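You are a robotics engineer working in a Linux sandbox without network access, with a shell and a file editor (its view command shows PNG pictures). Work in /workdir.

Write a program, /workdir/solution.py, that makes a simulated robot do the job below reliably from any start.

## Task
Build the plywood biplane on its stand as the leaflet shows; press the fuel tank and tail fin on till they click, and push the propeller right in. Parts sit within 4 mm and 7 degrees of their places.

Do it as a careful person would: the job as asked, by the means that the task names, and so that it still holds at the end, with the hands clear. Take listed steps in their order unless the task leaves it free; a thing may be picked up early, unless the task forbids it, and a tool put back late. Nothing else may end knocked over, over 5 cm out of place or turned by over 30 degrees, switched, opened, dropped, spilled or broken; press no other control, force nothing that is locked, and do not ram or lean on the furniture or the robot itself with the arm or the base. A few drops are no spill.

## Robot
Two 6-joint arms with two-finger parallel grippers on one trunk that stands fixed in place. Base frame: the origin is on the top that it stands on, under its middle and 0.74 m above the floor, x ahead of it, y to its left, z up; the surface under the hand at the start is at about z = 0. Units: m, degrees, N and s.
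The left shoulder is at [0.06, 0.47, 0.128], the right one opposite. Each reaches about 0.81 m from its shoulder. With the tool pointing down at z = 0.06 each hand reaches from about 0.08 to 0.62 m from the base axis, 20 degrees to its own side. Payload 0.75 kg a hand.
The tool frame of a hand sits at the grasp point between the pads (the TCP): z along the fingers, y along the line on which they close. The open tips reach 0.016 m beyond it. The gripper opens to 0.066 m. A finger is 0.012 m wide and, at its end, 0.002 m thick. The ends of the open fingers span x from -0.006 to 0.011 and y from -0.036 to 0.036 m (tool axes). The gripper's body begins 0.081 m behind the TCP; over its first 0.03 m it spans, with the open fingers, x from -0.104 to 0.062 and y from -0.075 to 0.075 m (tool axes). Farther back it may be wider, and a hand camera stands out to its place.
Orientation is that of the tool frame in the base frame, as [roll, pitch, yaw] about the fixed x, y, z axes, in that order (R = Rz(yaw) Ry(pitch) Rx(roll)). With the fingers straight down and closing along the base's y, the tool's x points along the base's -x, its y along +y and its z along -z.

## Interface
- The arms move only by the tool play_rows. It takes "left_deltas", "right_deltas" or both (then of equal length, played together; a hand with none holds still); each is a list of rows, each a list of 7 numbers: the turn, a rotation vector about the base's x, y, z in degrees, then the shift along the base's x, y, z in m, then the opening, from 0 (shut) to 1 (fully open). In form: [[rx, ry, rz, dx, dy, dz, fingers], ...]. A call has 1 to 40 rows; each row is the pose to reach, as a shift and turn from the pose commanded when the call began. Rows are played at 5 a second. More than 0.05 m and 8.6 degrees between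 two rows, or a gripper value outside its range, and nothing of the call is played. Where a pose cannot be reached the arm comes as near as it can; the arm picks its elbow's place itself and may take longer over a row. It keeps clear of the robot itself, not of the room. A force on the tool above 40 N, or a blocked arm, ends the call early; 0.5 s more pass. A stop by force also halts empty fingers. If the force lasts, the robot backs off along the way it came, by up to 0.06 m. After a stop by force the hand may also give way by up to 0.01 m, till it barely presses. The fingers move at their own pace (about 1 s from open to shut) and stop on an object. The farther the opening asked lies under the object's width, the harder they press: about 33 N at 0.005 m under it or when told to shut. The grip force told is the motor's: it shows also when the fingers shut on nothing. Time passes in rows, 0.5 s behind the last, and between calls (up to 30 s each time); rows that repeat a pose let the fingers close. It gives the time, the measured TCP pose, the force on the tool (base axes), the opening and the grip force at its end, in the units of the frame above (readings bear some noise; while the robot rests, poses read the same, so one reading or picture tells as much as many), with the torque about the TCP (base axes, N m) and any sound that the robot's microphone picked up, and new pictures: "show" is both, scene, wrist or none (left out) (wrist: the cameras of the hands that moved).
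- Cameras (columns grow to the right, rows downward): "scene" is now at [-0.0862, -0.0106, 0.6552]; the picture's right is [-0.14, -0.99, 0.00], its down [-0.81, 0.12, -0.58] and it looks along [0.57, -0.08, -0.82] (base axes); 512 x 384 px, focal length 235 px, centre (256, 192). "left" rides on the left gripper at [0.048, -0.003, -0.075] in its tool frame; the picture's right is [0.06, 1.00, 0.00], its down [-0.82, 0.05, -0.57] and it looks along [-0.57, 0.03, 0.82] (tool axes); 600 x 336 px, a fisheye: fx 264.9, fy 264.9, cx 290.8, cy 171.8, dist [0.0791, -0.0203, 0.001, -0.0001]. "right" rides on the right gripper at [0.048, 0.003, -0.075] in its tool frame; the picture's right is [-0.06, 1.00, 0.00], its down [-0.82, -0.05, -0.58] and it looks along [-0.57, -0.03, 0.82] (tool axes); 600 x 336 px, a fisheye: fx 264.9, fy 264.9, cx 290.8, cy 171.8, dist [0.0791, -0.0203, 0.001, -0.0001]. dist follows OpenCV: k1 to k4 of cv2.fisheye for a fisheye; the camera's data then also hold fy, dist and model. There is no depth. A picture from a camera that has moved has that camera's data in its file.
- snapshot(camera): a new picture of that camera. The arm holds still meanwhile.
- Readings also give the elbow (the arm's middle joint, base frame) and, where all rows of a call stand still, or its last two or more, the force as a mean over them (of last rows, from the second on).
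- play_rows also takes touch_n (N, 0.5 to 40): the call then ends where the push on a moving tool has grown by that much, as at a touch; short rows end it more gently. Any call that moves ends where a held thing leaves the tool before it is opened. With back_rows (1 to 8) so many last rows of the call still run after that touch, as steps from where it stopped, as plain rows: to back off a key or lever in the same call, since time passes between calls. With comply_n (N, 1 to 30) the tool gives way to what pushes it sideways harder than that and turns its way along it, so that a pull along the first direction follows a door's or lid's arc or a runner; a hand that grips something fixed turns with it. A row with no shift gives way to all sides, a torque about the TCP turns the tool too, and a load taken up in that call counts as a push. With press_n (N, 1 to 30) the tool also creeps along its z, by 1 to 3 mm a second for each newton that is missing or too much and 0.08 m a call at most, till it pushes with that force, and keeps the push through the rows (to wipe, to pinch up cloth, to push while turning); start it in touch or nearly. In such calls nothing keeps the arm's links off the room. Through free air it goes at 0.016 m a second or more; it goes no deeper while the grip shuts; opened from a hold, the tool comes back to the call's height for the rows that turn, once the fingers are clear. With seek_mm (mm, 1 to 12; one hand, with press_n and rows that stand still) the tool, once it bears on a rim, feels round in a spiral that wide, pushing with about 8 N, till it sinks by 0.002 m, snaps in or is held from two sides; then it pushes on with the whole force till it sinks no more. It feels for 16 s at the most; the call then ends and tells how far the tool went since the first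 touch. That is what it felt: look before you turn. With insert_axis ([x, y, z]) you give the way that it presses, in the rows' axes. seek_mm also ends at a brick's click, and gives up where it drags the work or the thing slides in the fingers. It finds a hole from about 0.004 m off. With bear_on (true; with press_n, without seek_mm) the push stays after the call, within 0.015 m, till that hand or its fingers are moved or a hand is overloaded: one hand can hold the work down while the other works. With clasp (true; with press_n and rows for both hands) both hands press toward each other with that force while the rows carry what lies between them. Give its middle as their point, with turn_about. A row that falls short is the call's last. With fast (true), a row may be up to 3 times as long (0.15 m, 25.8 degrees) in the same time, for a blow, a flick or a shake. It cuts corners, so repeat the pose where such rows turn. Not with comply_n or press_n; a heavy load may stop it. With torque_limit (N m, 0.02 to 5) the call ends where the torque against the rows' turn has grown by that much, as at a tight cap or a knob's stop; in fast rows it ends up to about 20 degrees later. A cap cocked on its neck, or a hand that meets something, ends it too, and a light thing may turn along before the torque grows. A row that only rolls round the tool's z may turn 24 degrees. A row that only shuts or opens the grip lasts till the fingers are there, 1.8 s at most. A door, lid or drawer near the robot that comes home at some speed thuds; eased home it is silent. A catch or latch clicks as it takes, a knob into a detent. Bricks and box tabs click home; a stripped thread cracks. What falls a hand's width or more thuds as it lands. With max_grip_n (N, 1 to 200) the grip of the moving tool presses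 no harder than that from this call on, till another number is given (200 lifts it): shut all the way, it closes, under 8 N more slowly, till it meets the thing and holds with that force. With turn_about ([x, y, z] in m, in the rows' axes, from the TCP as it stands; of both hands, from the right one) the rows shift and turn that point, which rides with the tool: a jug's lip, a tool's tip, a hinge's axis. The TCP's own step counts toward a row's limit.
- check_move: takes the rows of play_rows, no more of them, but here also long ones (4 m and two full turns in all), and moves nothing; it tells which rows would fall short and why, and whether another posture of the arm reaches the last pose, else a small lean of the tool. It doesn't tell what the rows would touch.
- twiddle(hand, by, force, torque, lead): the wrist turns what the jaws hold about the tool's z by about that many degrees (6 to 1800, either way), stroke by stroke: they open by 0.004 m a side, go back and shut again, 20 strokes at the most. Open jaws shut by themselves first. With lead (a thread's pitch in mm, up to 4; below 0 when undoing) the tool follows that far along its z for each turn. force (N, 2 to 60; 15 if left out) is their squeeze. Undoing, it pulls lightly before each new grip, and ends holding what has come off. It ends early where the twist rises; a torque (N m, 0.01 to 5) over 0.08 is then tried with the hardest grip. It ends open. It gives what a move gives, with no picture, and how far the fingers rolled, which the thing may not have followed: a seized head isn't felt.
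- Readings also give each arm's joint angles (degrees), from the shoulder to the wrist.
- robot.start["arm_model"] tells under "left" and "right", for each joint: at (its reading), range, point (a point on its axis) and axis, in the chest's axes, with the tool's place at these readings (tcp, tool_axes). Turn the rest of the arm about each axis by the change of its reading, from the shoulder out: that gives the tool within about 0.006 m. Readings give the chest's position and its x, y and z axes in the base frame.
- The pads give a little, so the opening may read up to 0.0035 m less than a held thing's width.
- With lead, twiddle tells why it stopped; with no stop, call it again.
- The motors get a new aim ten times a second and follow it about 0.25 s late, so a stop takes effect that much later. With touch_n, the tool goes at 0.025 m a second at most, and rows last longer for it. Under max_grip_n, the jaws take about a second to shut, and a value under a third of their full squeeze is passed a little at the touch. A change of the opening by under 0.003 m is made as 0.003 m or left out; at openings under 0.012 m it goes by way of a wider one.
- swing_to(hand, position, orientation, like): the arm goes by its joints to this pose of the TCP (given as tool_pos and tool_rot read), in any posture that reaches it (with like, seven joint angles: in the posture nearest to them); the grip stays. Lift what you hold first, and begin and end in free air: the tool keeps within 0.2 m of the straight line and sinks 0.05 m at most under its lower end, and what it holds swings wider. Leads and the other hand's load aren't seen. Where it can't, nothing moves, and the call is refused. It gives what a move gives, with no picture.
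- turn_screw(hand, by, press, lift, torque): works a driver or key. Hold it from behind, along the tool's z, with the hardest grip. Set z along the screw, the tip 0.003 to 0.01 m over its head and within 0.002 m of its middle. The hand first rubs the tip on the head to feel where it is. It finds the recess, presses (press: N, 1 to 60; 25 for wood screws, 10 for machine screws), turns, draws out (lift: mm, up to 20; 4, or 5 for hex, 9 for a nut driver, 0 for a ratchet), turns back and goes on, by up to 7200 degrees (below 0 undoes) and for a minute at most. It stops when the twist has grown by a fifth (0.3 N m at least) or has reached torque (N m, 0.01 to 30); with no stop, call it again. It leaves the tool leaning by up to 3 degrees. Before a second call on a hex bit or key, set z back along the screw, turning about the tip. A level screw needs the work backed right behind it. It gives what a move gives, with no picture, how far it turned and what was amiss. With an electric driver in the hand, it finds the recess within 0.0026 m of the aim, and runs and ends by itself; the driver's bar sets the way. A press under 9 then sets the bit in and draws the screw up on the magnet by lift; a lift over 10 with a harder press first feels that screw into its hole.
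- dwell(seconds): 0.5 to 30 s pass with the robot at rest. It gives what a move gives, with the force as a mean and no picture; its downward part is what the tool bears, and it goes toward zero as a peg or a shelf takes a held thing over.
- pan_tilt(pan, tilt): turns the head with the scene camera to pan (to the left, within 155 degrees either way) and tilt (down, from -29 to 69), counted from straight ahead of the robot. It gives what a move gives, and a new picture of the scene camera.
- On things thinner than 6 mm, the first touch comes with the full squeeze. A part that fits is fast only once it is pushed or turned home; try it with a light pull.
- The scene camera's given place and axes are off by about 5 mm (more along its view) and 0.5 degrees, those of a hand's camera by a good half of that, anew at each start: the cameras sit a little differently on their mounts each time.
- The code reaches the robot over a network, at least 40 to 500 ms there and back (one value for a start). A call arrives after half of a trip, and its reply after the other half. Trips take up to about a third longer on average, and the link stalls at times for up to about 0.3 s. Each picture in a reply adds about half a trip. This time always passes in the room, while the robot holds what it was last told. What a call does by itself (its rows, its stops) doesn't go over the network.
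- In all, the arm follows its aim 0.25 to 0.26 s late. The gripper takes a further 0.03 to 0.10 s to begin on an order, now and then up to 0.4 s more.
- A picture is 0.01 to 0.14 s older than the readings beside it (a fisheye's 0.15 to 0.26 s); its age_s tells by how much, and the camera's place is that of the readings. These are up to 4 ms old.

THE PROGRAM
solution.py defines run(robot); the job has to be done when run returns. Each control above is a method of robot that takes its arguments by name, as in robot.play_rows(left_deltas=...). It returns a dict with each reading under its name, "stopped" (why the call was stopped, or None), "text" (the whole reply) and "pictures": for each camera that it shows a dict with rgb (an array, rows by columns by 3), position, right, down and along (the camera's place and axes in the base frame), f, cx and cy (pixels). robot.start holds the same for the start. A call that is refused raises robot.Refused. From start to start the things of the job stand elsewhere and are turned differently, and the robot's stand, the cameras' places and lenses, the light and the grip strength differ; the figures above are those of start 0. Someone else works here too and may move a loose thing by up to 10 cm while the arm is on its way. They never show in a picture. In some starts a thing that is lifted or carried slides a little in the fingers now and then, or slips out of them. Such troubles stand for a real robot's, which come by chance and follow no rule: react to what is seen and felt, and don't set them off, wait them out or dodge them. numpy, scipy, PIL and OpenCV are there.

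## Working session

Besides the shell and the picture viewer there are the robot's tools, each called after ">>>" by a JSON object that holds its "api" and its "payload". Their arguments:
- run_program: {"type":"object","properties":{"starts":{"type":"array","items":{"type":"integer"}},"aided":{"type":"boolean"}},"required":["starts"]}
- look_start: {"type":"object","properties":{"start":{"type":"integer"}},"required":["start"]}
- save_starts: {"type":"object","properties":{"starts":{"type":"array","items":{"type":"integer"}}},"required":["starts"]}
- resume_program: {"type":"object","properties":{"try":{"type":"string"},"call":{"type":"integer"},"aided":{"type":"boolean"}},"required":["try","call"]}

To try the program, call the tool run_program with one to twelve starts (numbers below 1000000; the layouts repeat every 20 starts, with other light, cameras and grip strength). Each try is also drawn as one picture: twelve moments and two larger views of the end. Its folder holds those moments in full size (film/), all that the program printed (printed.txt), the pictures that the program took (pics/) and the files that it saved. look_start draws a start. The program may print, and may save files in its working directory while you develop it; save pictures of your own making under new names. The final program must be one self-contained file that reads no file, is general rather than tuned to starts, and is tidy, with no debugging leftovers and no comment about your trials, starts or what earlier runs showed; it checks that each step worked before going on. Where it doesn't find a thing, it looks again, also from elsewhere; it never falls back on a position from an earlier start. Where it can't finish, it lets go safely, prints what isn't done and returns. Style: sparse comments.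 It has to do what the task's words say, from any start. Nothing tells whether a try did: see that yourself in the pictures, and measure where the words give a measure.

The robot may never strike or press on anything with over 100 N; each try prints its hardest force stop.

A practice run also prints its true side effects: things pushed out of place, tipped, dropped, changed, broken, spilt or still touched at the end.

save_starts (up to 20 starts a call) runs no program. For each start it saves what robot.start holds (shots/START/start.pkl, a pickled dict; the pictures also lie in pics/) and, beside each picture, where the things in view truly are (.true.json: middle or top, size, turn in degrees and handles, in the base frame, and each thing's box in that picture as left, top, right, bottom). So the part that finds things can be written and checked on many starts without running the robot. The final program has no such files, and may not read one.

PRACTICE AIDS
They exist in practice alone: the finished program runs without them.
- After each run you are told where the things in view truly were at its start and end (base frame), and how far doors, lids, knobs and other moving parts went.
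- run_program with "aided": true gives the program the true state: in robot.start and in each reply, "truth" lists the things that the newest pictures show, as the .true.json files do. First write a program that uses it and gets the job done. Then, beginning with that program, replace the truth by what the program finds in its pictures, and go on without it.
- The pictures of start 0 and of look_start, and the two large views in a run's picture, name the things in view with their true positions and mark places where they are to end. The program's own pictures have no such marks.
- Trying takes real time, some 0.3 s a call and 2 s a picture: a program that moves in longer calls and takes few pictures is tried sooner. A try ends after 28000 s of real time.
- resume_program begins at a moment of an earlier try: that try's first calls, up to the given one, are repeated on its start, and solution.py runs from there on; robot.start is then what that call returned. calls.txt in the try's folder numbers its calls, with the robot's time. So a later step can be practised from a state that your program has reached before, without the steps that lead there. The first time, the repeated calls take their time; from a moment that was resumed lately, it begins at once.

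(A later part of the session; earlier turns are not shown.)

View /workdir/tmp/o.png

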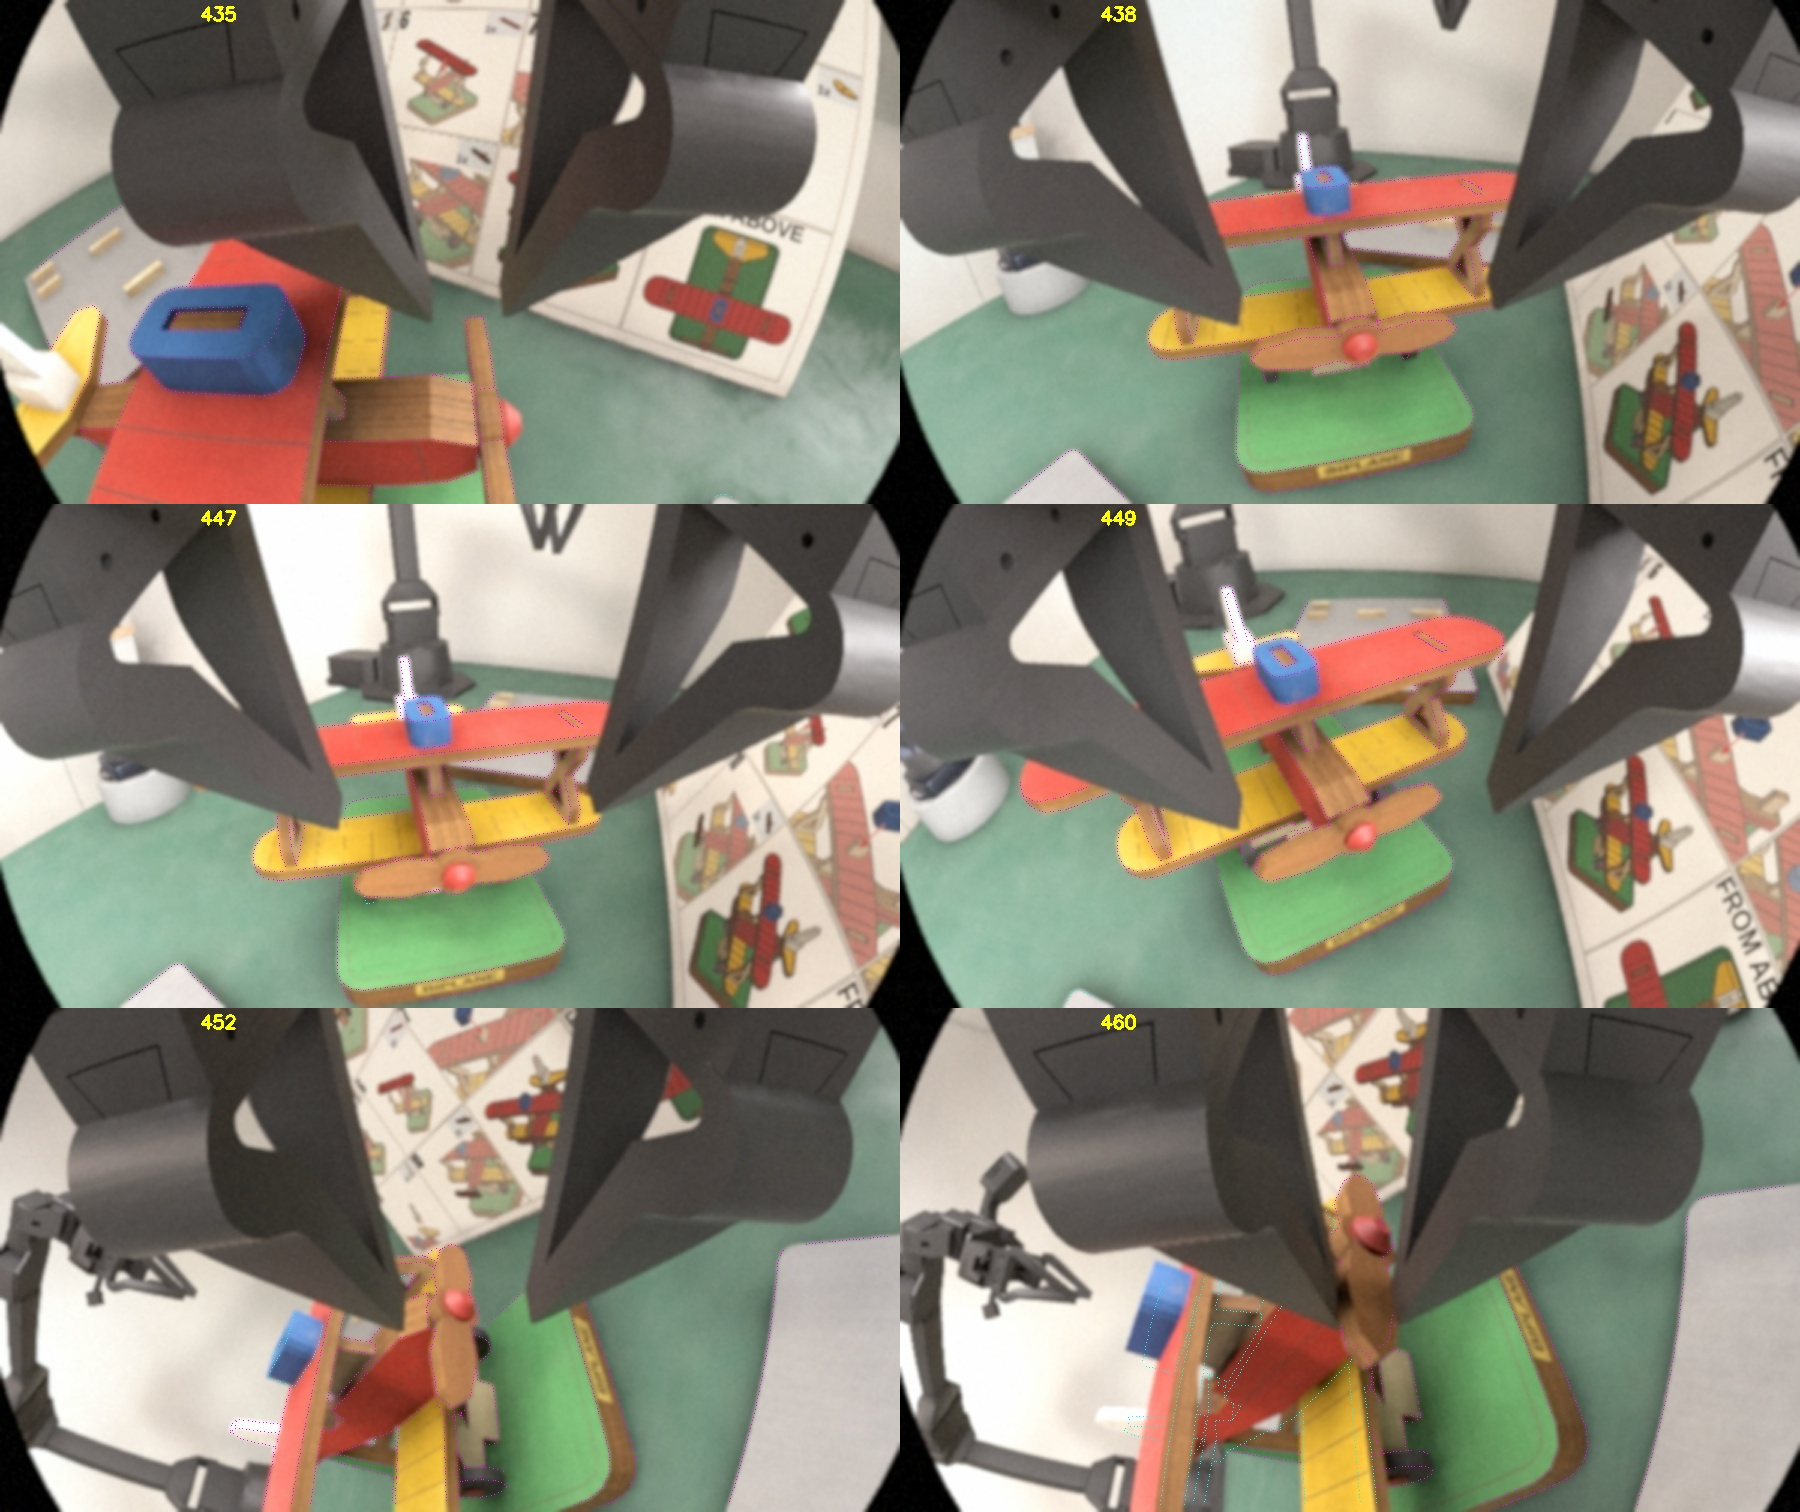

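```bash
cd /workdir; cat src/d_world.py
```

```text
from c_parts import *
# ---------------------------------------------------------------- pictures

def tones(rgb):
    v = np.log(rgb + 8.)
    return np.stack([v[..., 0] - v[..., 1], v[..., 2] - v[..., 1], v.mean(-1)], -1)


LEVELS = tones(np.stack(np.meshgrid(*[((np.arange(40) + .5) / 2.5) ** 2] * 3, indexing='ij'), -1).reshape(-1, 3)).astype(np.float32)


def colour_table(mat):
    """How unlike each colour is to each material, in a light that gives the mat this colour.

    A second table also allows for warm shade and strong glare.
    """
    def unlike(shades):
        cost = np.inf
        for t in tones(np.minimum(shades, 255)).astype(np.float32):
            chroma = .045 + .085 * np.hypot(t[0], t[1]) + 2 * np.exp(-t[2])
            bleached = 7 * max(1 - abs(t[0] / tones(mat)[0]) / .7, 0) * (not strict)
            cost = np.minimum(cost, (LEVELS - t) ** 2 @ np.float32([chroma ** -2, chroma ** -2, .16 ** -2]) + bleached)
        return cost / 2

    strict, odd = [], []
    for colour, darkest, brightest in COLOURS.values():
        shades = np.outer(np.geomspace(darkest, brightest, 9), np.array(colour) * mat / COLOURS['mat'][0])
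        sheen = np.maximum(shades.max(1, keepdims=True) - 230, 0) * .45 + shades.mean(1, keepdims=True) * .1
        odd.append(unlike(np.vstack([shades[:-1] * [.7, .6, .42], shades[-2] + np.outer((60, 95, 130), (.9, 1, 1.2))])) + 1.5)
        strict.append(unlike(np.vstack([shades, shades + sheen])))
    return np.transpose(strict), np.minimum(strict, odd).T


class Picture:
    def __init__(self, data, camera):
        self.camera, self.lens = camera, data.get('dist')
        self.f, self.c = data['f'], np.array([data['cx'], data['cy']]) - .5
        self.image = cv2.GaussianBlur(np.asarray(data['rgb'], np.float32), (0, 0), .7)
        self.size = np.array(self.image.shape[1::-1])
        some = self.image[::3, ::3].reshape(-1, 3)
        tone, centre = tones(some), tones(camera.mat)
        for width in (.15, .09, .07):
            mat = (norm(tone[:, :2] - centre[:2], axis=1) < width) & (tone[:, 0] < -.08) & (tone[:, 2] > 4)
            centre = np.median(tone[mat], 0) if mat.any() else centre
        # A small patch of mat may lie in shadow, and says little about the light.
        trust, mat = min(4 * mat.mean(), 1), np.percentile(some[mat], 60, axis=0) if mat.sum() > 800 else camera.mat
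        camera.level = camera.level or mat[1]
        mat = mat * (camera.level / mat[1]) ** (1 - trust)
        if camera.table is None or abs(np.log(mat / camera.mat)).max() > .12:
            camera.mat, camera.table = mat, colour_table(mat)
        self.table, self.lenient = camera.table

    def bend(self, a):
        return a * np.polyval([*self.lens[::-1], 1], a * a)

    def project(self, p):
        if self.lens is None:
            return p[..., :2] / np.maximum(p[..., 2:], 1e-3) * self.f + self.c
        r = np.hypot(p[..., 0], p[..., 1]) + 1e-12
        return p[..., :2] * (self.f * self.bend(np.minimum(np.arctan2(r, p[..., 2]), 1.7)) / r)[..., None] + self.c

    def rays(self, uv):
        v = (uv - self.c) / self.f
        r, angles = norm(v, axis=-1) + 1e-12, np.linspace(0, 1.7, 400)
        a = np.arctan(r) if self.lens is None else np.interp(r, self.bend(angles), angles)
        return np.concatenate([v * (np.sin(a) / r)[..., None], np.cos(a)[..., None]], -1)

    def within(self, uv, rim=4):
        inside = ((uv > rim) & (uv < self.size - 1 - rim)).all(-1)
        return inside if self.lens is None else inside & (norm(uv - self.c, axis=-1) < 285)

    def sample(self, uv):
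        flat = uv.reshape(len(uv), -1, 2).astype(np.float32)
        return cv2.remap(self.image, flat[..., 0], flat[..., 1], cv2.INTER_LINEAR, borderMode=cv2.BORDER_REPLICATE).reshape(*uv.shape[:-1], 3)

    @staticmethod
    def index(rgb):
        return (np.sqrt(rgb) * 2.5).astype(int) @ [1600, 40, 1]


class Outline:
    """Points on the edges of a thing that the camera should see, and the edges that the picture has near them."""

    def __init__(self, picture, view, own, others, centre, spacing=4.):
        bodies, eye, rows = own + others, view[:3, 3], []
        for i, (s, T) in enumerate(own):
            v = (eye - T[:3, 3]) @ T[:3, :3] - s.p
            first, second = (v * s.n1).sum(1) > 0, (v * s.n2).sum(1) > 0
            k = np.flatnonzero((first != second) | (first & s.crease))
            M = inv(view) @ T
            p = apply(M, s.p[k])
            uv, depth = picture.project(p), norm(p, axis=1)
            t = (picture.project(p + 1e-4 * s.t[k] @ M[:3, :3].T) - uv) * 1e4
            scale = norm(t, axis=1) + 1e-9
            run = np.floor(np.cumsum(scale * s.gap[k]) / spacing)
            m = picture.within(uv) & (p[:, 2] > .005) & (np.diff(run, prepend=0) > 0) & (scale * depth > .25 * picture.f)
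            rows.append((p[m], uv[m], (t / scale[:, None])[m], depth[m], s.line[k[m]] + 1000 * i))
        p, uv, t, depth, line = (np.concatenate(c) for c in zip(*rows))
        n = t[:, ::-1] * [1, -1]
        probes = picture.rays(uv[:, None] + n[:, None] * np.array([-2.6, -.15, .15, 2.6])[:, None]).reshape(-1, 3)
        far, body, material, normal = (a.reshape(len(p), 4, *a.shape[1:]) for a in cast(bodies, eye, probes @ view[:3, :3].T))
        mine = (body >= 0) & (body < len(own))

        def alike(a, b):
            return (material[:, a] == material[:, b]) & ((normal[:, a] * normal[:, b]).sum(1) > .75)

        m = (far[:, 1:3].min(1) > depth - .8 * MM) & mine[:, 1:3].any(1) & ~alike(1, 2) & ~alike(0, 3)
        m &= ~((material == DARK) & ~mine & (far < depth[:, None])).any(1)
        self.picture, self.count = picture, m.sum()
        self.uv, self.n, self.t, self.depth, self.line = uv[m], n[m], t[m], depth[m], line[m]
        self.material, self.up, self.mine = material[m][:, ::3], normal[m][:, ::3, 2], mine[m][:, ::3]
        self.clean = (alike(0, 1) & alike(2, 3))[m]
        self.plain = (self.material[:, 0] != self.material[:, 1]) | (abs(self.up[:, 0] - self.up[:, 1]) > .5)
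        slope = np.stack([((picture.project(p[m] + 1e-5 * a) - self.uv) * self.n).sum(1) * 1e5 for a in view[:3, :3]], 1)
        self.slope = np.c_[slope, np.cross(apply(view, p[m]) - centre, slope)]

    def search(self, reach):
        s = np.arange(-reach - 2.5, reach + 2.6, .5)
        uv = self.uv[:, None, None] + self.n[:, None, None] * s[:, None, None] + self.t[:, None, None] * np.array([-1.2, 0, 1.2])[:, None]
        rgb = self.picture.sample(uv).mean(2)
        step = rgb[:, 6:-2] - rgb[:, 2:-6]
        size = norm(step, axis=2)
        contrast = size / np.sqrt(rgb[:, 4:-4].mean(2) + 20)
        index, floor = Picture.index(rgb), np.where(self.mine, .1, .4)
        worth = contrast ** 2 / (contrast ** 2 + 1.)
        for side, cut in enumerate((slice(0, -8), slice(8, None))):
            unlike = self.picture.lenient[index[:, cut], self.material[:, side, None]]
            worth = worth * (floor[:, side, None] + (1 - floor[:, side, None]) / (1 + (unlike / 4) ** 2))
        light = np.log(np.array([np.mean(c[0]) for c in COLOURS.values()])[self.material] * (.55 + .45 * np.maximum(self.up, 0))) @ [-1, 1]
        worth = np.where(step.sum(2) * light[:, None] < -.4 * abs(step.sum(2)), worth * .3, worth)
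        a, b, c = size[:, :-2], size[:, 1:-1], size[:, 2:]
        worth = np.where((b >= a) & (b > c), worth[:, 1:-1], 0)
        place = s[5:-5] + .25 * np.clip((a - c) / np.minimum(a - 2 * b + c, -1e-6), -1, 1)
        best = np.argsort(-worth, axis=1)[:, :2 + int(reach / 6)]
        self.worth, self.place = np.take_along_axis(worth, best, 1), np.take_along_axis(place, best, 1)
        crowd = np.bincount(self.line)[self.line]
        self.weight = np.where(self.clean, 1, .2) / (.3 ** 2 + crowd * (.15 ** 2 + (.07 * MM * self.picture.f / self.depth) ** 2))
        self.vote = np.where(self.clean, 1, .4) * np.where(self.plain, 1, .3)

    def pull(self, motions, radius):
        """For each trial motion and point: how well it finds an edge, and where."""
        w = self.worth * np.exp(-.5 * ((self.place - (motions @ self.slope.T)[..., None]) / radius) ** 2)
        return w.sum(-1), (w * self.place).sum(-1) / (w.sum(-1) + 1e-9)

    def equations(self, motions, radius):
        found, place = self.pull(motions, radius)
        w = found / (found + .15) * (self.weight if radius < 1.5 else self.vote * min(1, 60 / self.count) / radius ** 2)
        weighted = w[:, None] * self.slope.T
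        return weighted @ self.slope, (weighted @ place[..., None])[..., 0]

    def support(self, motions, radius=1.):
        found = self.pull(motions, radius)[0]
        return np.minimum(found / .5, 1) @ self.vote / self.vote.sum()


class Fit:
    """The pose near the expected one at which a thing's edges lie best on the picture's."""

    def __init__(self, picture, own, others, centre, cov):
        view, stiff = picture.camera.pose(), np.linalg.inv(cov)
        noise = np.random.default_rng(0).normal(size=(150, 6)) @ np.linalg.cholesky(cov).T
        self.motion, self.support, self.score, self.count, self.information = np.zeros(6), 0, 0, 0, np.zeros((6, 6))
        for narrowing in (1, .3, .08, .02):
            M = nudged(pose(p=centre), self.motion) @ pose(p=-centre)
            edges = Outline(picture, view, [(s, M @ T) for s, T in own], others, centre + self.motion[:3])
            if edges.count < 12:
                self.support = self.score = self.count = 0
                return
            sigma = narrowing * np.sqrt(((edges.slope @ cov) * edges.slope).sum(1).mean())
            edges.search(np.clip(round(3 * sigma), 3, 45))
            trials = np.vstack([np.zeros(6), noise[:int(min(150, 6 * sigma ** 2))] * narrowing * 1.2])
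            for radius in [*np.geomspace(max(sigma / 2.5, 1.6), 1.6, 2 + int(min(sigma / 2, 4))), 1.1, .9]:
                H, b = edges.equations(trials, radius)
                trials = np.linalg.solve(H + stiff, (b - stiff @ self.motion)[..., None])[..., 0]
                total = trials + self.motion
                score = edges.support(trials, radius) - .15 / min(edges.count, 60) * ((total @ stiff) * total).sum(1)
                keep = np.argsort(-score)[:max(4, len(trials) // 2)]
                trials, H, score = trials[keep], H[keep], score[keep]
            self.motion, self.information, self.count = self.motion + trials[0], H[0], edges.count
            self.support, self.score = edges.support(trials[:1])[0], score[0]
            if abs(edges.slope @ trials[0]).max() < 2.5:
                return


# ---------------------------------------------------------------- what is known of the room

class Thing:
    """Something with an uncertain pose on its parent."""

    def __init__(self, world, name, T, cov, parent=None):
        self.world, self.name, self.T, self.parent = world, name, T, parent
        self.shape, self.at = SHAPES.get(name), world.add(self, cov)
        self.fit, self.seen, self.found = None, False, True

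    def pose(self):
        return self.T if self.parent is None else self.parent.pose() @ self.T

    def centre(self):
        return apply(self.pose(), self.shape.mid)

    def bodies(self):
        return [(self.shape, self.pose())] if self.shape and self.known() else []

    def known(self):
        return self.found and (self.parent is None or self.parent.known())

    def on(self, other):
        return self.parent is not None and (self.parent is other or self.parent.on(other))

    def marks(self, camera):
        """The bodies whose edges this camera is to follow."""
        return self.bodies() if self.name != 'leaflet' else []

    def frame(self):
        return about(self.pose()[:3, 3]) @ np.kron(np.eye(2), np.eye(3) if self.parent is None else self.parent.pose()[:3, :3])

    def jacobian(self):
        J = np.zeros((6, len(self.world.cov))) if self.parent is None else self.parent.jacobian()
        J[:, self.at] += self.frame()
        return J

    def correct(self, x):
        self.T = nudged(self.T, x)

    def loosen(self, cov, frame=None):
        """Adds uncertainty that is given in the axes of a frame and about its origin."""
        frame = self.pose() if frame is None else frame
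        A = np.linalg.solve(self.frame(), about(frame[:3, 3]) @ np.kron(np.eye(2), frame[:3, :3]))
        self.world.cov[self.at, self.at] += A @ cov @ A.T

    def doubt(self):
        """How it may have moved unnoticed: a covariance and its frame."""
        if self.parent is None:
            loose = self.shape.radius < .1 or self.name.endswith('wing')
            return spread(np.array([3, 3, 1 if loose else .01]), np.array([2, 2, 4] if loose else [.02, .02, 1.5])), pose(p=self.pose()[:3, 3])
        if self.parent.shape is None:
            return spread(np.array([1.5, .5, 1.5]), np.array([1.5, 4, 1.5])), self.parent.pose() @ pose(p=PAD)
        return spread(1.5, 2 + 3 * Y * (self.name == 'propeller')), self.pose()

    def reset(self, T, cov, parent=None):
        self.T, self.parent, P = T, parent, self.world.cov
        P[self.at], P[:, self.at] = 0, 0
        P[self.at, self.at] = cov

    def relax(self, T, cov, keep):
        """Forgets part of what is known of how it lies within its play round T."""
        self.T, P = nudged(T, keep * between(T, self.T)), self.world.cov
        P[self.at] *= keep
        P[:, self.at] *= keep
        P[self.at, self.at] += (1 - keep ** 2) * cov

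    def attach(self, parent, relabel=np.eye(4)):
        T, J, F = self.pose() @ relabel, self.jacobian(), np.eye(len(self.world.cov))
        self.T, self.parent = T if parent is None else inv(parent.pose()) @ T, parent
        F[self.at] = np.linalg.solve(self.frame(), J if parent is None else J - parent.jacobian())
        self.world.cov = F @ self.world.cov @ F.T


class Camera(Thing):
    mat, table, level, proven = np.array(COLOURS['mat'][0], float), None, None, False

    @staticmethod
    def stated(data):
        U, _, V = np.linalg.svd(np.array([data['right'], data['down'], data['along']], float).T)
        return pose(U @ V, data['position'])


class World:
    def __init__(self):
        self.things, self.cov, self.mat = [], np.zeros((0, 0)), np.array([[-.02, -.62], [.67, .56]])

    def add(self, thing, cov):
        n = len(self.cov)
        self.cov = np.pad(self.cov, (0, len(cov)))
        self.cov[n:, n:] = cov
        self.things.append(thing)
        return slice(n, n + len(cov))

    def bodies(self, *without):
        return [b for t in self.things if t not in without for b in t.bodies()]

    def correct(self, x):
        for thing in self.things:
            thing.correct(x[thing.at])

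    def relation(self, thing, other, point):
        """How the errors move one thing against another, about a point."""
        return about(-point) @ (thing.jacobian() - other.jacobian())

    def constrain(self, G, error, cov):
        gain = self.cov @ G.T @ np.linalg.inv(G @ self.cov @ G.T + cov)
        self.correct(gain @ error)
        self.cov = self.cov - gain @ G @ self.cov

    def state(self):
        return self.cov.copy(), [vars(thing).copy() for thing in self.things]

    def restore(self, state):
        self.cov = state[0].copy()
        for thing, values in zip(self.things, state[1]):
            vars(thing).update(values)

    def in_view(self, picture, focus):
        """The things that a picture should show, the surest to be fitted first."""
        camera, queue = picture.camera, []
        for thing in self.things:
            thing.fit, thing.seen = None, False
            own = thing.marks(camera)
            if own:
                p = np.vstack([apply(inv(camera.pose()) @ T, s.skin[::3]) for s, T in own])
                uv = picture.project(p)
                uv = uv[picture.within(uv, -15) & (p[:, 2] > 0)]
                extent = np.ptp(uv, axis=0).mean() if len(uv) > 4 else 0
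                if extent > (8 if thing in focus else 28):
                    queue.append((thing is not camera.parent, thing in focus and thing.shape.radius < .08, -extent, len(queue), thing))
        return [thing for *_, thing in sorted(queue)]

    def observe(self, picture, focus=()):
        """Learns from a picture. A wrong first match misleads all others, so till a camera has had a telling one, each thing has a turn to lead."""
        camera, queue, results = picture.camera, self.in_view(picture, focus), []
        start, own, room = self.state(), [t for t in queue if t is camera.parent], [t for t in queue if t is not camera.parent]
        if camera.proven or not room:
            return self.match(picture, queue, focus)
        for k in range(len(room)):
            self.match(picture, own + room[k:] + room[:k], focus)
            results.append((sum(t.fit.count * (t.fit.support - .4) for t in room if t.seen), self.state()))
            self.restore(start)
        score, best = max(results, key=lambda r: r[0])
        if score > 120 or focus:
            self.restore(best)
        else:
            self.match(picture, own, focus)
        camera.proven = score > 120

    def match(self, picture, queue, focus):
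        """Fits things one by one, and then all together."""
        camera, seen, before, moved = picture.camera, [], self.cov.copy(), np.zeros(len(self.cov))

        def parts(thing):
            own = thing.marks(camera)
            centre = np.mean([apply(T, s.mid) for s, T in own], 0)
            return own, self.bodies(thing), centre, self.relation(thing, camera, centre)

        for thing in queue:
            own, others, centre, G = parts(thing)
            S = G @ self.cov @ G.T + spread(.03, .02)
            fit = Fit(picture, own, others, centre, S)
            for scale, enough in ((1, .93), (9, .65)) if thing in focus else ():
                if fit.support > enough:
                    break
                calm, (cov, frame) = self.cov.copy(), thing.doubt()
                thing.loosen(cov * scale, frame)
                wider = G @ self.cov @ G.T + spread(.03, .02)
                second = Fit(picture, own, others, centre, wider)
                if second.score > max(fit.score + .05, .5) and second.count > .6 * fit.count:
                    fit, S, before = second, wider, before + self.cov - calm
                else:
                    self.cov = calm
            thing.fit, thing.seen = fit, fit.support > (.45 if thing in focus else .55)
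            if thing.seen:
                gain = self.cov @ G.T @ np.linalg.inv(S)
                self.correct(gain @ fit.motion)
                moved += gain @ fit.motion
                self.cov = self.cov - gain @ (S - np.linalg.inv(np.linalg.inv(S) + fit.information / 3)) @ gain.T
                seen.append(thing)
        rows = []
        for thing in seen:
            own, others, centre, G = parts(thing)
            edges = Outline(picture, camera.pose(), own, others, centre, 3.)
            if edges.count > 10:
                edges.search(3)
                rows.append((edges, G))
        x, gain = np.zeros(len(before)), np.eye(len(before))
        for radius in (1.2, 1., .8, .8):
            H, b = np.zeros_like(before), np.zeros_like(x)
            for edges, G in rows:
                Hk, bk = edges.equations((G @ x)[None], radius)
                H, b = H + G.T @ Hk[0] @ G, b + G.T @ bk[0]
            gain = np.linalg.inv(np.eye(len(x)) + before @ H)
            x = gain @ (before @ b - moved)
        self.correct(x)
        self.cov = (gain @ before + before @ gain.T) / 2
```

```bash
cd /workdir; cat src/f_rig.py src/e_arm.py src/c_parts.py
```

```text
from e_arm import *
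# ---------------------------------------------------------------- moving

WIDEST, FRONT = .066, .65
SAG = np.array([0, -.1, -.15, -.5, -.39, 0]) * DEG
STOPS = np.array([[-174, -103, 3, -174, -125, -174], [174, 69.5, 177, 174, 125.5, 174]]) * DEG
FRICTION = np.array([.3, .6, .5, .25, .25, .35]) * DEG
STIFFNESS = np.array([43, 170, 170, 40, 30, 11])
SIGNS = np.array(np.meshgrid(1, *[[1, -1]] * 5)).reshape(6, -1).T
PARKED = {side: np.array([yaw, -8, 97, 0, 91, yaw]) * DEG for side, yaw in (('left', -28), ('right', 28))}
POLE = Shape(Hull([(x - .4 * z * .3, y, z) for x, y in disc(52, 8, 0) for z in (0, 600)], 'grey'), step=30 * MM)
FOOT = Shape(Prism('z', 0, 22, [disc(108, 8, 0)], 'dark', 'dark', True), Prism('z', 0, 190, [disc(72, 8, 0)], 'dark', 'dark', True), step=30 * MM)
FEET = [(FOOT, pose(p=s * [1, 1, 0])) for s in SHOULDER.values()]
# The robot refuses to take a hand into this zone round either foot.
GUARD = Shape(Prism('z', 0, 108, [disc(116, 16, 0)], 'dark', 'dark', True), step=30 * MM)
FIXTURES, GUARDS = FEET + [(POLE, pose())], [(GUARD, T) for _, T in FEET]


def limbs(side, q):
    """Centres of balls, 45 mm in radius, along the arm."""
    T, points, _ = chain(side, q)
    u, upper = np.linspace(0, 1, 7)[:, None], rz(q[0]) @ ry(q[1]) @ (UPPER_ARM * Z)
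    return np.vstack([points[1] + upper * u[3:], points[2] + (points[3] - points[2]) * u, points[3] + T[:3, 2] * .05])


def reachable(q, slack=0.):
    return bool((q > LOWEST - slack).all() and (q < HIGHEST + slack).all())


class Route:
    """Finds joint angles from where an arm is to a goal that keep clear of everything."""

    OFF = [(0, 0), (.03, 0), (0, .04), (.07, 0), (.04, .06), (.12, 0), (.08, .1), (.19, 0)]

    def __init__(self, rig, arm, goal):
        self.rig, self.arm, self.start, self.goal = rig, arm, arm.q + arm.bias, goal
        self.obstacles, self.load = rig.world.bodies(arm, arm.held), arm.held and (arm.held.shape, arm.held.T)
        self.ends = [(fk(arm.side, q), self.room(q, .02)) for q in (self.start, goal)]
        self.trees = [[self.start]], [[goal]]

    def room(self, q, limit):
        return self.rig.room(self.arm, q, self.obstacles, limit, load=self.load, partner=self.rig.other(self.arm).q)

    def steps(self, nodes, fineness=1):
        path = []
        for a, b in zip(nodes, nodes[1:]):
            d = between(fk(self.arm.side, a), fk(self.arm.side, b))
            n = int(fineness * max(norm(d[:3]) / .02, abs(b - a).max() / (4 * DEG))) + 1
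            path += [a + (b - a) * (k + 1) / n for k in range(n)]
        return path

    def free(self, nodes, margin):
        """Whether a way keeps the margin, or near its ends about as much room as there is there."""
        for fineness in (1, 3):
            for q in np.random.default_rng(0).permutation(self.steps(nodes, fineness)):
                T = fk(self.arm.side, q)
                need = min(margin, *(g - 2 * MM + 6 * margin * max(norm(between(E, T) * [1, 1, 1, .1, .1, .1]) - .025, 0) for E, g in self.ends))
                if self.room(q, need + MM) < need:
                    return False
        return True

    def away(self, q, up, back):
        moved = ik(self.arm.side, shifted(fk(self.arm.side, q) @ pose(p=-back * Z), up * Z))
        return moved if reachable(moved) and abs(moved - q).max() < 50 * DEG else q - np.array([0, 2.2, -.7, 0, 0, 0]) * (up + back)

    def plain(self):
        """Ways that step up or back at both ends; where there is little room, those that don't come last."""
        def cost(pair):
            return np.sum(pair) + sum(g < .01 and not any(step) for step, (_, g) in zip(pair, self.ends))

        vias = [(cost(pair), pair, []) for pair in itertools.product(self.OFF, self.OFF)]
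        vias += [(cost((step, step)) + .5, (step, step), [PARKED[self.arm.side]]) for step in self.OFF]
        for _, (first, last), middle in sorted(vias, key=lambda via: via[0]):
            nodes = [self.away(self.start, *first), *middle, self.away(self.goal, *last)]
            if all(reachable(q, 8 * DEG) for q in nodes):
                yield [self.start, *nodes, self.goal]

    def explored(self, margin, rounds):
        """Grows a tree of free moves from each end till their nearest branches can be linked."""
        rng = self.rig.rng
        for k in range(rounds):
            tree = self.trees[k % 2]
            base = self.away(tree[rng.integers(len(tree))][-1], *rng.uniform(0, .06, 2) * rng.integers(2))
            q = np.clip(base + rng.normal(size=6) * [.3, .3, .4, .4, .4, .7] * rng.uniform(.1, 1), LOWEST, HIGHEST)
            branch = min(tree, key=lambda b: norm(b[-1] - q))
            if self.free([branch[-1], q], margin):
                tree.append(branch + [q])
                out, back = (min(t, key=lambda b: norm(b[-1] - q)) for t in self.trees)
                if self.free([out[-1], back[-1]], margin):
                    nodes = out + back[::-1]
                    for i in range(len(nodes) - 3, 1, -1):
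                        if self.free([nodes[i - 1], nodes[i + 1]], margin):
                            del nodes[i]
                    return nodes

    def path(self):
        """The way in steps: long ones where there is room to spare, else short ones with a halt at each corner."""
        for margin, rounds in ((.025, 100), (.012, 300), (.004, 1500)):
            nodes = next((way for way in self.plain() if self.free(way, margin)), None) or self.explored(margin, rounds)
            if nodes:
                path = self.steps(nodes if margin > .02 else np.repeat(nodes, 2, axis=0))
                return path[:3] + path[3:-4:1 + (margin > .02)] + path[3:][-4:] + path[-1:] * 2
        raise Trouble('no free way for the %s arm' % self.arm.side)


class Rig:
    def __init__(self, robot):
        self.robot, self.world, self.wall, self.clicks, self.boldness = robot, World(), .565, 0, 0
        self.rng = np.random.default_rng(0)
        self.arms = [Arm(self.world, side, robot.start) for side in ('left', 'right')]
        self.stated = Camera.stated(robot.start['pictures']['scene'])
        self.head = Camera(self.world, 'head', self.stated, spread(5, .5))
        self.head.proven = True
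        for arm in self.arms:
            arm.command, arm.adrift, arm.opening, arm.trim = arm.tool, True, WIDEST, np.array([0, -.24, -.06, 0, 0, 0]) * DEG

    def other(self, arm):
        return self.arms[arm is self.arms[0]]

    def call(self, control, **arguments):
        reply = getattr(self.robot, control)(**arguments)
        for arm in self.arms:
            if arm.side + '_tool_pos' in reply:
                arm.read(reply)
        heard = reply['text'].partition('heard')[2].partition('\n')[0]
        self.clicks += heard.count('snap') + heard.count('click') - heard.count('pop')
        return reply

    def snapshot(self, arm):
        return Picture(self.call('snapshot', camera=arm.side)['pictures'][arm.side], arm.camera)

    def look(self, arm, *focus):
        picture = self.snapshot(arm)
        self.world.observe(picture, focus)
        arm.looks += arm.seen
        return picture

    def calibrate(self, arm):
        """Finds how a camera sits on its hand: what changes in the picture as the fingers shut gives their outline."""
        self.anchor(arm)
        before = self.snapshot(arm).image
        self.fingers(arm, .02)
        picture, centre = self.snapshot(arm), apply(arm.pose(), PAD)
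        change = np.log((picture.image + 10) / (before + 10))
        moved = np.clip(norm(change - np.median(change, (0, 1)), axis=2) / .12 - .5, 0, 1)
        moved = cv2.erode(cv2.medianBlur(moved, 5), np.ones((3, 3)))[..., None]
        picture.image = np.float32(moved * COLOURS['dark'][0] + (1 - moved) * arm.camera.mat)
        G = self.world.relation(arm, arm.camera, centre)
        fit = Fit(picture, arm.bodies()[:2], [], centre, G @ self.world.cov @ G.T + spread(.03, .02))
        if fit.support > .55:
            self.world.constrain(G, fit.motion, np.linalg.inv(fit.information / 15 + np.linalg.inv(spread(30, 10))))
        self.fingers(arm, WIDEST)
        self.look(arm)

    def look_round(self, pan, tilt):
        data = self.call('pan_tilt', pan=pan, tilt=tilt)['pictures']['scene']
        self.head.T, self.stated = Camera.stated(data) @ inv(self.stated) @ self.head.T, Camera.stated(data)
        self.head.loosen(spread(1.5, .2))
        picture = Picture(data, self.head)
        self.world.observe(picture)
        return picture

    def aim(self, arm, q, lead=0):
        """The pose to command so that the arm truly comes to rest at the joint angles q."""
        load = gravity_torques(arm.side, q)
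        return fk(arm.side, np.clip(q - arm.error[:6] - arm.error[6:12] * load - arm.error[12:] + SAG * load + arm.trim + lead, *STOPS))

    def anchor(self, arm):
        """The arm's command; if that isn't known exactly, it gets one where it stands."""
        if arm.adrift:
            T = self.aim(arm, arm.q + arm.bias)
            with contextlib.suppress(self.robot.Refused):
                reply = self.call('swing_to', hand=arm.side, position=T[:3, 3].tolist(), like=arm.joints,
                                  orientation=Rotation.from_matrix(T[:3, :3]).as_euler('xyz', degrees=True).tolist())
                arm.command, arm.adrift = arm.tool if reply['stopped'] else T, bool(reply['stopped'])
        return arm.command

    def play(self, arm, poses):
        rows = []
        for A, B in zip([self.anchor(arm), *poses], poses):
            d = between(A, B)
            n = int(max(norm(d[:3]) / .048, norm(d[3:]) / (8.3 * DEG))) + 1
            rows += [nudged(A, d * (k + 1) / n) for k in range(n)]
        for k in range(0, len(rows), 40):
            steps = np.array([between(arm.command, T) for T in rows[k:k + 40]])
            deltas = np.c_[steps[:, 3:] / DEG, steps[:, :3], [arm.opening / WIDEST] * len(steps)].tolist()
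            reply = self.call('play_rows', **{arm.side + '_deltas': deltas}, show='none')
            arm.command = rows[k + len(steps) - 1]
            if reply['stopped'] or any('out of reach' in key for key in reply):
                arm.command, arm.adrift = arm.tool, True
                raise Trouble('a move ended early: %s' % (reply['stopped'] or 'out of reach'))

    def fingers(self, arm, opening):
        arm.opening = min(opening, WIDEST)
        for _ in range(3 * (abs(arm.width - arm.opening) > 1.5 * MM)):
            width = arm.width
            self.play(arm, [self.anchor(arm)] * 3)
            if abs(arm.width - arm.opening) < 1.5 * MM or abs(arm.width - width) < .3 * MM:
                break

    def follow(self, arm, poses, point=PAD, pushes=None, tail=6):
        """Leads the tool through true poses, with a point of it pushing with the given forces.

        Moving joints are led by their friction, and the others are shaken by as much so that they don't stick.
        """
        last, rows, n = arm.q + arm.bias, [], len(poses) + tail
        for k in range(n):
            i = min(k, len(poses) - 1)
            q = ik(arm.side, poses[i])
            T, points, axes = chain(arm.side, q)
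            J = np.cross(axes, apply(T, point) - points)
            if k == 0:
                signs = SIGNS[norm((SIGNS * FRICTION) @ J, axis=1).argmin()]
            moving, last = np.clip((q - last) / (.5 * FRICTION), -1, 1), q
            shake = 1.2 * signs * (-1) ** (k // 2) * min(1, (n - 1 - k) / max(tail / 2, 1))
            strain = 0 if pushes is None else J @ pushes[i] / STIFFNESS
            rows.append(self.aim(arm, q, strain + FRICTION * (.7 * moving + (1 - abs(moving)) * shake)))
        self.play(arm, rows)

    def glide(self, arm, T, speed=.025, tail=2):
        start, d = arm.pose(), between(arm.pose(), T)
        n = int(max(norm(d[:3]), norm(d[3:]) * .1) / speed * 5) + 1
        self.follow(arm, [nudged(start, d * (k + 1) / n) for k in range(n)], tail=tail)

    def settle(self, arm, T, tolerance, point=PAD, tries=3):
        """Comes to rest with a point of the tool within the tolerance, if it can."""
        for _ in range(tries):
            self.glide(arm, T, tail=10)
            arm.trim = np.clip(arm.trim + .2 * (ik(arm.side, T) - arm.q - arm.bias), -.6 * DEG, .6 * DEG)
            if norm(apply(arm.pose(), point) - apply(T, point)) < tolerance:
                break

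    def room(self, arm, q, obstacles, limit, width=None, load=None, partner=None):
        """The least gap, up to the limit, between an arm with its load and all else."""
        T, balls, width = fk(arm.side, q), limbs(arm.side, q), arm.width if width is None else width
        own = hand(T, width) + ([(load[0], T @ load[1])] if load else [])
        corners = np.vstack([apply(B, s.corners) for s, B in own])
        far = np.maximum(corners.max(0), balls.max(0) + .045)
        limit = min(limit, corners[:, 2].min(), balls[:, 2].min() - .045, 4 * (self.wall - far[1]), FRONT - far[0])
        if partner is not None:
            its = limbs(self.other(arm).side, partner)
            limit = min(limit, norm(balls[:, None] - its, axis=2).min() - .09, norm(corners[:, None] - its, axis=2).min() - .045)
        for shape, B in obstacles:
            if shape.hi[2] > .1 or shape is PALM:
                limit = min(limit, shape.nearest(apply(inv(B), balls), limit + .045) - .045)
        if min(norm(corners - B[:3, 3] - .05 * Z, axis=1).min() for _, B in GUARDS) < .2:
            limit = gap(hand(self.aim(arm, q), width), GUARDS, limit - self.boldness) + self.boldness
        return gap(own, obstacles + FIXTURES, limit)

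    def travel(self, arm, T):
        self.play(arm, [self.aim(arm, q) for q in Route(self, arm, ik(arm.side, T)).path()])

    def park(self, arm):
        if abs(arm.q + arm.bias - PARKED[arm.side]).max() > 6 * DEG:
            self.travel(arm, fk(arm.side, PARKED[arm.side]))
from d_world import *
# ---------------------------------------------------------------- arms

OFFSET = np.array([.8, .5, .5, 1.2, 1., 4.]) * DEG
YIELD = np.array([.001, .06, .08, .4, .4, .001]) * DEG
PLAY = np.array([.08, .07, .1, .2, .2, .3]) * DEG


class Arm(Thing):
    """An arm, with what its joints are off by: always, under their load, and just now."""

    def __init__(self, world, side, reply):
        self.side, self.error, self.q, self.held, self.grip, self.looks = side, np.zeros(18), None, None, None, 0
        super().__init__(world, side, None, np.diag(np.r_[OFFSET, YIELD, PLAY] ** 2))
        self.read(reply)
        self.camera = Camera(world, 'camera', inv(self.tool) @ Camera.stated(reply['pictures'][side]), spread(3.2, .35), self)

    def read(self, reply):
        self.tool = pose(Rotation.from_euler('xyz', reply[self.side + '_tool_rot'], degrees=True).as_matrix(), reply[self.side + '_tool_pos'])
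        self.width, self.joints = reply[self.side + '_width'], list(reply[self.side + '_joint angles'])
        q, P = ik(self.side, self.tool), self.world.cov
        if self.q is not None:
            keep, k = np.exp(-abs(q - self.q) / (4 * DEG) - norm(q - self.q) / (30 * DEG)), np.arange(12, 18) + self.at.start
            self.error[12:] *= keep
            P[k] *= keep[:, None]
            P[:, k] *= keep
            P[k, k] += (1 - keep ** 2) * PLAY ** 2
        self.q, self.load = q, gravity_torques(self.side, q)
        self.correct(0)

    def correct(self, x):
        self.error = self.error + x
        self.bias = self.error[:6] + self.error[6:12] * self.load + self.error[12:]
        self.T, self.points, self.axes = chain(self.side, self.q + self.bias)

    def jacobian(self):
        J, joints = np.zeros((6, len(self.world.cov))), np.c_[np.cross(self.points, self.axes), self.axes].T
        J[:, self.at] = np.c_[joints, joints * self.load, joints]
        return J

    def bodies(self):
        return hand(self.T, self.width)

    def empty(self):
        return self.held is None or self.width < self.grip.width - 4.5 * MM

    def marks(self, camera):
        return self.bodies()[:2] if camera is self.camera and self.looks < 3 and self.width > .06 else []


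def hand(T, width):
    return [(FINGERS[0], shifted(T, T[:3, 1] * width / 2)), (FINGERS[1], shifted(T, -T[:3, 1] * width / 2)), (PALM, T)]
from b_geo import *
# ---------------------------------------------------------------- the kit (mm; x along the span, y to the tail, z up)

def rect(w, h, x=0, y=0):
    return [(x - w / 2, y - h / 2), (x + w / 2, y - h / 2), (x + w / 2, y + h / 2), (x - w / 2, y + h / 2)]


def rounded(w, h, r, y=0, steps=3):
    return [(sx * (w / 2 - r) + r * np.cos(a), y + sy * (h / 2 - r) + r * np.sin(a))
            for k, (sx, sy) in enumerate([(1, 1), (-1, 1), (-1, -1), (1, -1)]) for a in (k + np.arange(steps + 1) / steps) * np.pi / 2]


def disc(r, steps, y):
    return [(r * np.cos(a), y + r * np.sin(a)) for a in np.arange(steps) * 2 * np.pi / steps]


def mirrored(half):
    return half + [(-x, y) for x, y in half[::-1] if x]


def tab(a, b, top):
    return [(a, top - 1.25), (a + 1.25, top), (b - 1.25, top), (b, top - 1.25)]


def block(x, y, z, material='dark'):
    return Hull([(a, b, c) for a in x for b in y for c in z], material)


def wing(span, chord, corner, colour):
    slots = [rect(SLOT, 20), rect(SLOT, 26, 78), rect(SLOT, 26, -78)]
    return Shape(Prism('z', 0, 6, [rounded(span, chord, corner), *slots], colour))


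def leaflet(margin):
    front = -96 - margin / 4
    return Shape(Prism('x', -210 - margin, 210 + margin, [[(front, 0), (96, 0), (70, 265), (front + 156, 265)]], 'white', 'white'), step=15 * MM)


def finger(sign):
    blade = [(x, sign * y, z) for x, y, z in [(-.9, 0, 16), (8.9, 0, 16), (8.9, 2, 16), (-.9, 2, 16),
                                              (-19.6, 5.2, -37), (20.8, 5.2, -37), (20.8, 20.4, -37), (-19.6, 20.4, -37)]]
    knuckle = [(x, sign * y, z) for x, z in [(-19, -37), (22, -37), (29, -43), (30, -52), (25, -60), (22, -82), (-22, -82), (-26, -58)] for y in (5.5, 24)]
    shape = Shape(Hull(blade, 'dark', quiet=False), Hull(knuckle, 'dark'))
    shape.crease[:] = False
    return shape


SLOT = 6.3
BLADE = [(0, 0), (5, 1.35), (8.3, 4), (22, 2), (38, 5), (42, 10), (38, 15), (22, 18), (8.3, 16), (5, 18.65), (0, 20)]
SHAPES = {
    'stand': Shape(Prism('z', 1.8, 20, [rounded(124, 184, 14), rect(24.2, SLOT, 0, -26)], 'green'),
                   Prism('x', -6, 6, [[(60, 20), (82, 20), (77, 82), (65, 82)]], 'green')),
    'wing board': Shape(Prism('z', 0, 16, [rounded(260, 200, 6)], 'grey'),
                        *[block((x - 4, x + 4), y, (16, 25), 'ply')
                          for xs, y in (((-55, 55), (48, 88)), ((-55, 55), (-23, 13)), ((-92, -52), (-89, -63))) for x in xs]),
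    'fuselage board': Shape(Prism('z', 0, 16, [rounded(250, 190, 6), rect(24, 6, -66, -48), rect(6, 26, 16.5, -46), rect(6, 26, 54.5, -46)], 'grey'),
                            Prism('x', 76, 90, [[(-40, 16), (-20, 16), (-20, 50), (-26, 50), (-26, 40), (-34, 40), (-34, 50), (-40, 50)]], 'ply', quiet=True),
                            block((93, 105), (-36, -24), (16, 33), 'ply'), block((-54, -34), (49, 55), (16, 29), 'ply'),
                            block((45, 61), (44, 60), (16, 33), 'ply')),
    'leaflet': leaflet(16),
    'undercarriage': Shape(
        Prism('y', -3, 3, [mirrored([(12, 0), (12, 12), (17, 12), (17, 23), (38, 23), (38, 33), (13.4, 46)]), [(-15.4, 31), (15.4, 31), (0, 40.3)]], 'ply'),
        Prism('z', 46, 52, [rounded(30, 36, 3.2, steps=2)], 'ply'),
        Prism('x', -3, 3, [[(-10, 52), *tab(-10, 10, 71), (10, 52)]], 'ply'),
        *[Prism('x', x, x + 6, [disc(15, 20, 28)], 'dark', 'dark') for x in (38, -44)],
        *[Prism('x', x, x + 2, [disc(5, 8, 28)], 'red', quiet=True) for x in (44, -46)]),
    'lower wing': wing(204, 42, 17, 'yellow'),
    'upper wing': wing(240, 48, 20.5, 'red'),
    'fuselage': Shape(
        Prism('x', -9.25, 9.25, [[(-83.5, 28.7), (-72.8, 34.7), (-2.9, 34.7), (1.1, 25.7), (17.1, 25.7), (21.1, 32.7), (49.2, 25.7), (83.2, 25.7),
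                                  (83.2, 16), (58, 16), (1.5, 0), (-61.5, 0), (-74.8, 2), (-83.5, 9.8)]], 'red'),
        Prism('x', -3, 3, [[(-50.5, 34.7), (-45, 51.9), (-38.9, 51.9), *tab(-38.9, -18.9, 70), (-18.9, 51.9), (-12.8, 51.9), (-7.2, 34.7)]], 'ply'),
        Prism('x', -3, 3, [[(60.1, 25.7), *tab(60.1, 76.1, 43.7), (76.1, 25.7)]], 'ply')),
    'strut': Shape(Prism('x', -3, 3, [mirrored([(11.8, 0), (13, 1.2), (13, 6), (18, 6), (18, 16.5), (6, 32), (18, 47.5), (18, 58), (13, 58), (13, 62.8), (11.8, 64)]),
                                      [(-10, 51.8), (10, 51.8), (0, 37)], [(-10, 12.2), (10, 12.2), (0, 27)]], 'ply')),
    'tailplane': Shape(Prism('z', 0, 6, [mirrored([(9.2, -17), (40, -1), (44, 7), (40, 17)]), rect(SLOT, 16)], 'yellow')),
    'tank': Shape(Prism('z', 0, 12.8, [rounded(20, 36, 6.5), rect(SLOT, 20)], 'blue', 'blue')),
    'fin': Shape(Prism('z', 0, 12.9, [rounded(16, 28, 3, -1.2, 2), rect(SLOT, 16, 0, -1.2)], 'white', 'white'),
                 Prism('x', -3, 3, [[(-13.9, 12.9), (1.9, 41), (10.9, 42.8), (15.8, 35.8), (12.7, 12.9)]], 'white', 'white')),
    'propeller': Shape(Prism('y', -11.5, -5.5, [mirrored(BLADE)], 'blade', 'blade'), Prism('y', -5.5, 17, [disc(2.8, 12, 10)], 'brass', 'brass'),
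                       Hull([(x, y, z) for r, y in ((8, -11.5), (7, -14), (3, -17.5)) for x, z in disc(r, 10, 10)], 'red')),
}
FINGERS, PAD = (finger(1), finger(-1)), np.array([4, 0, 12]) * MM
PALM = Shape(block((-26, 26), (-76, 76), (-112, -81)), block((-30, 30), (-30, 30), (-200, -112)),
             block((-105, -26), (-26, 26), (-135, -72)), block((26, 63), (-14, 14), (-95, -76)), step=8 * MM)
```

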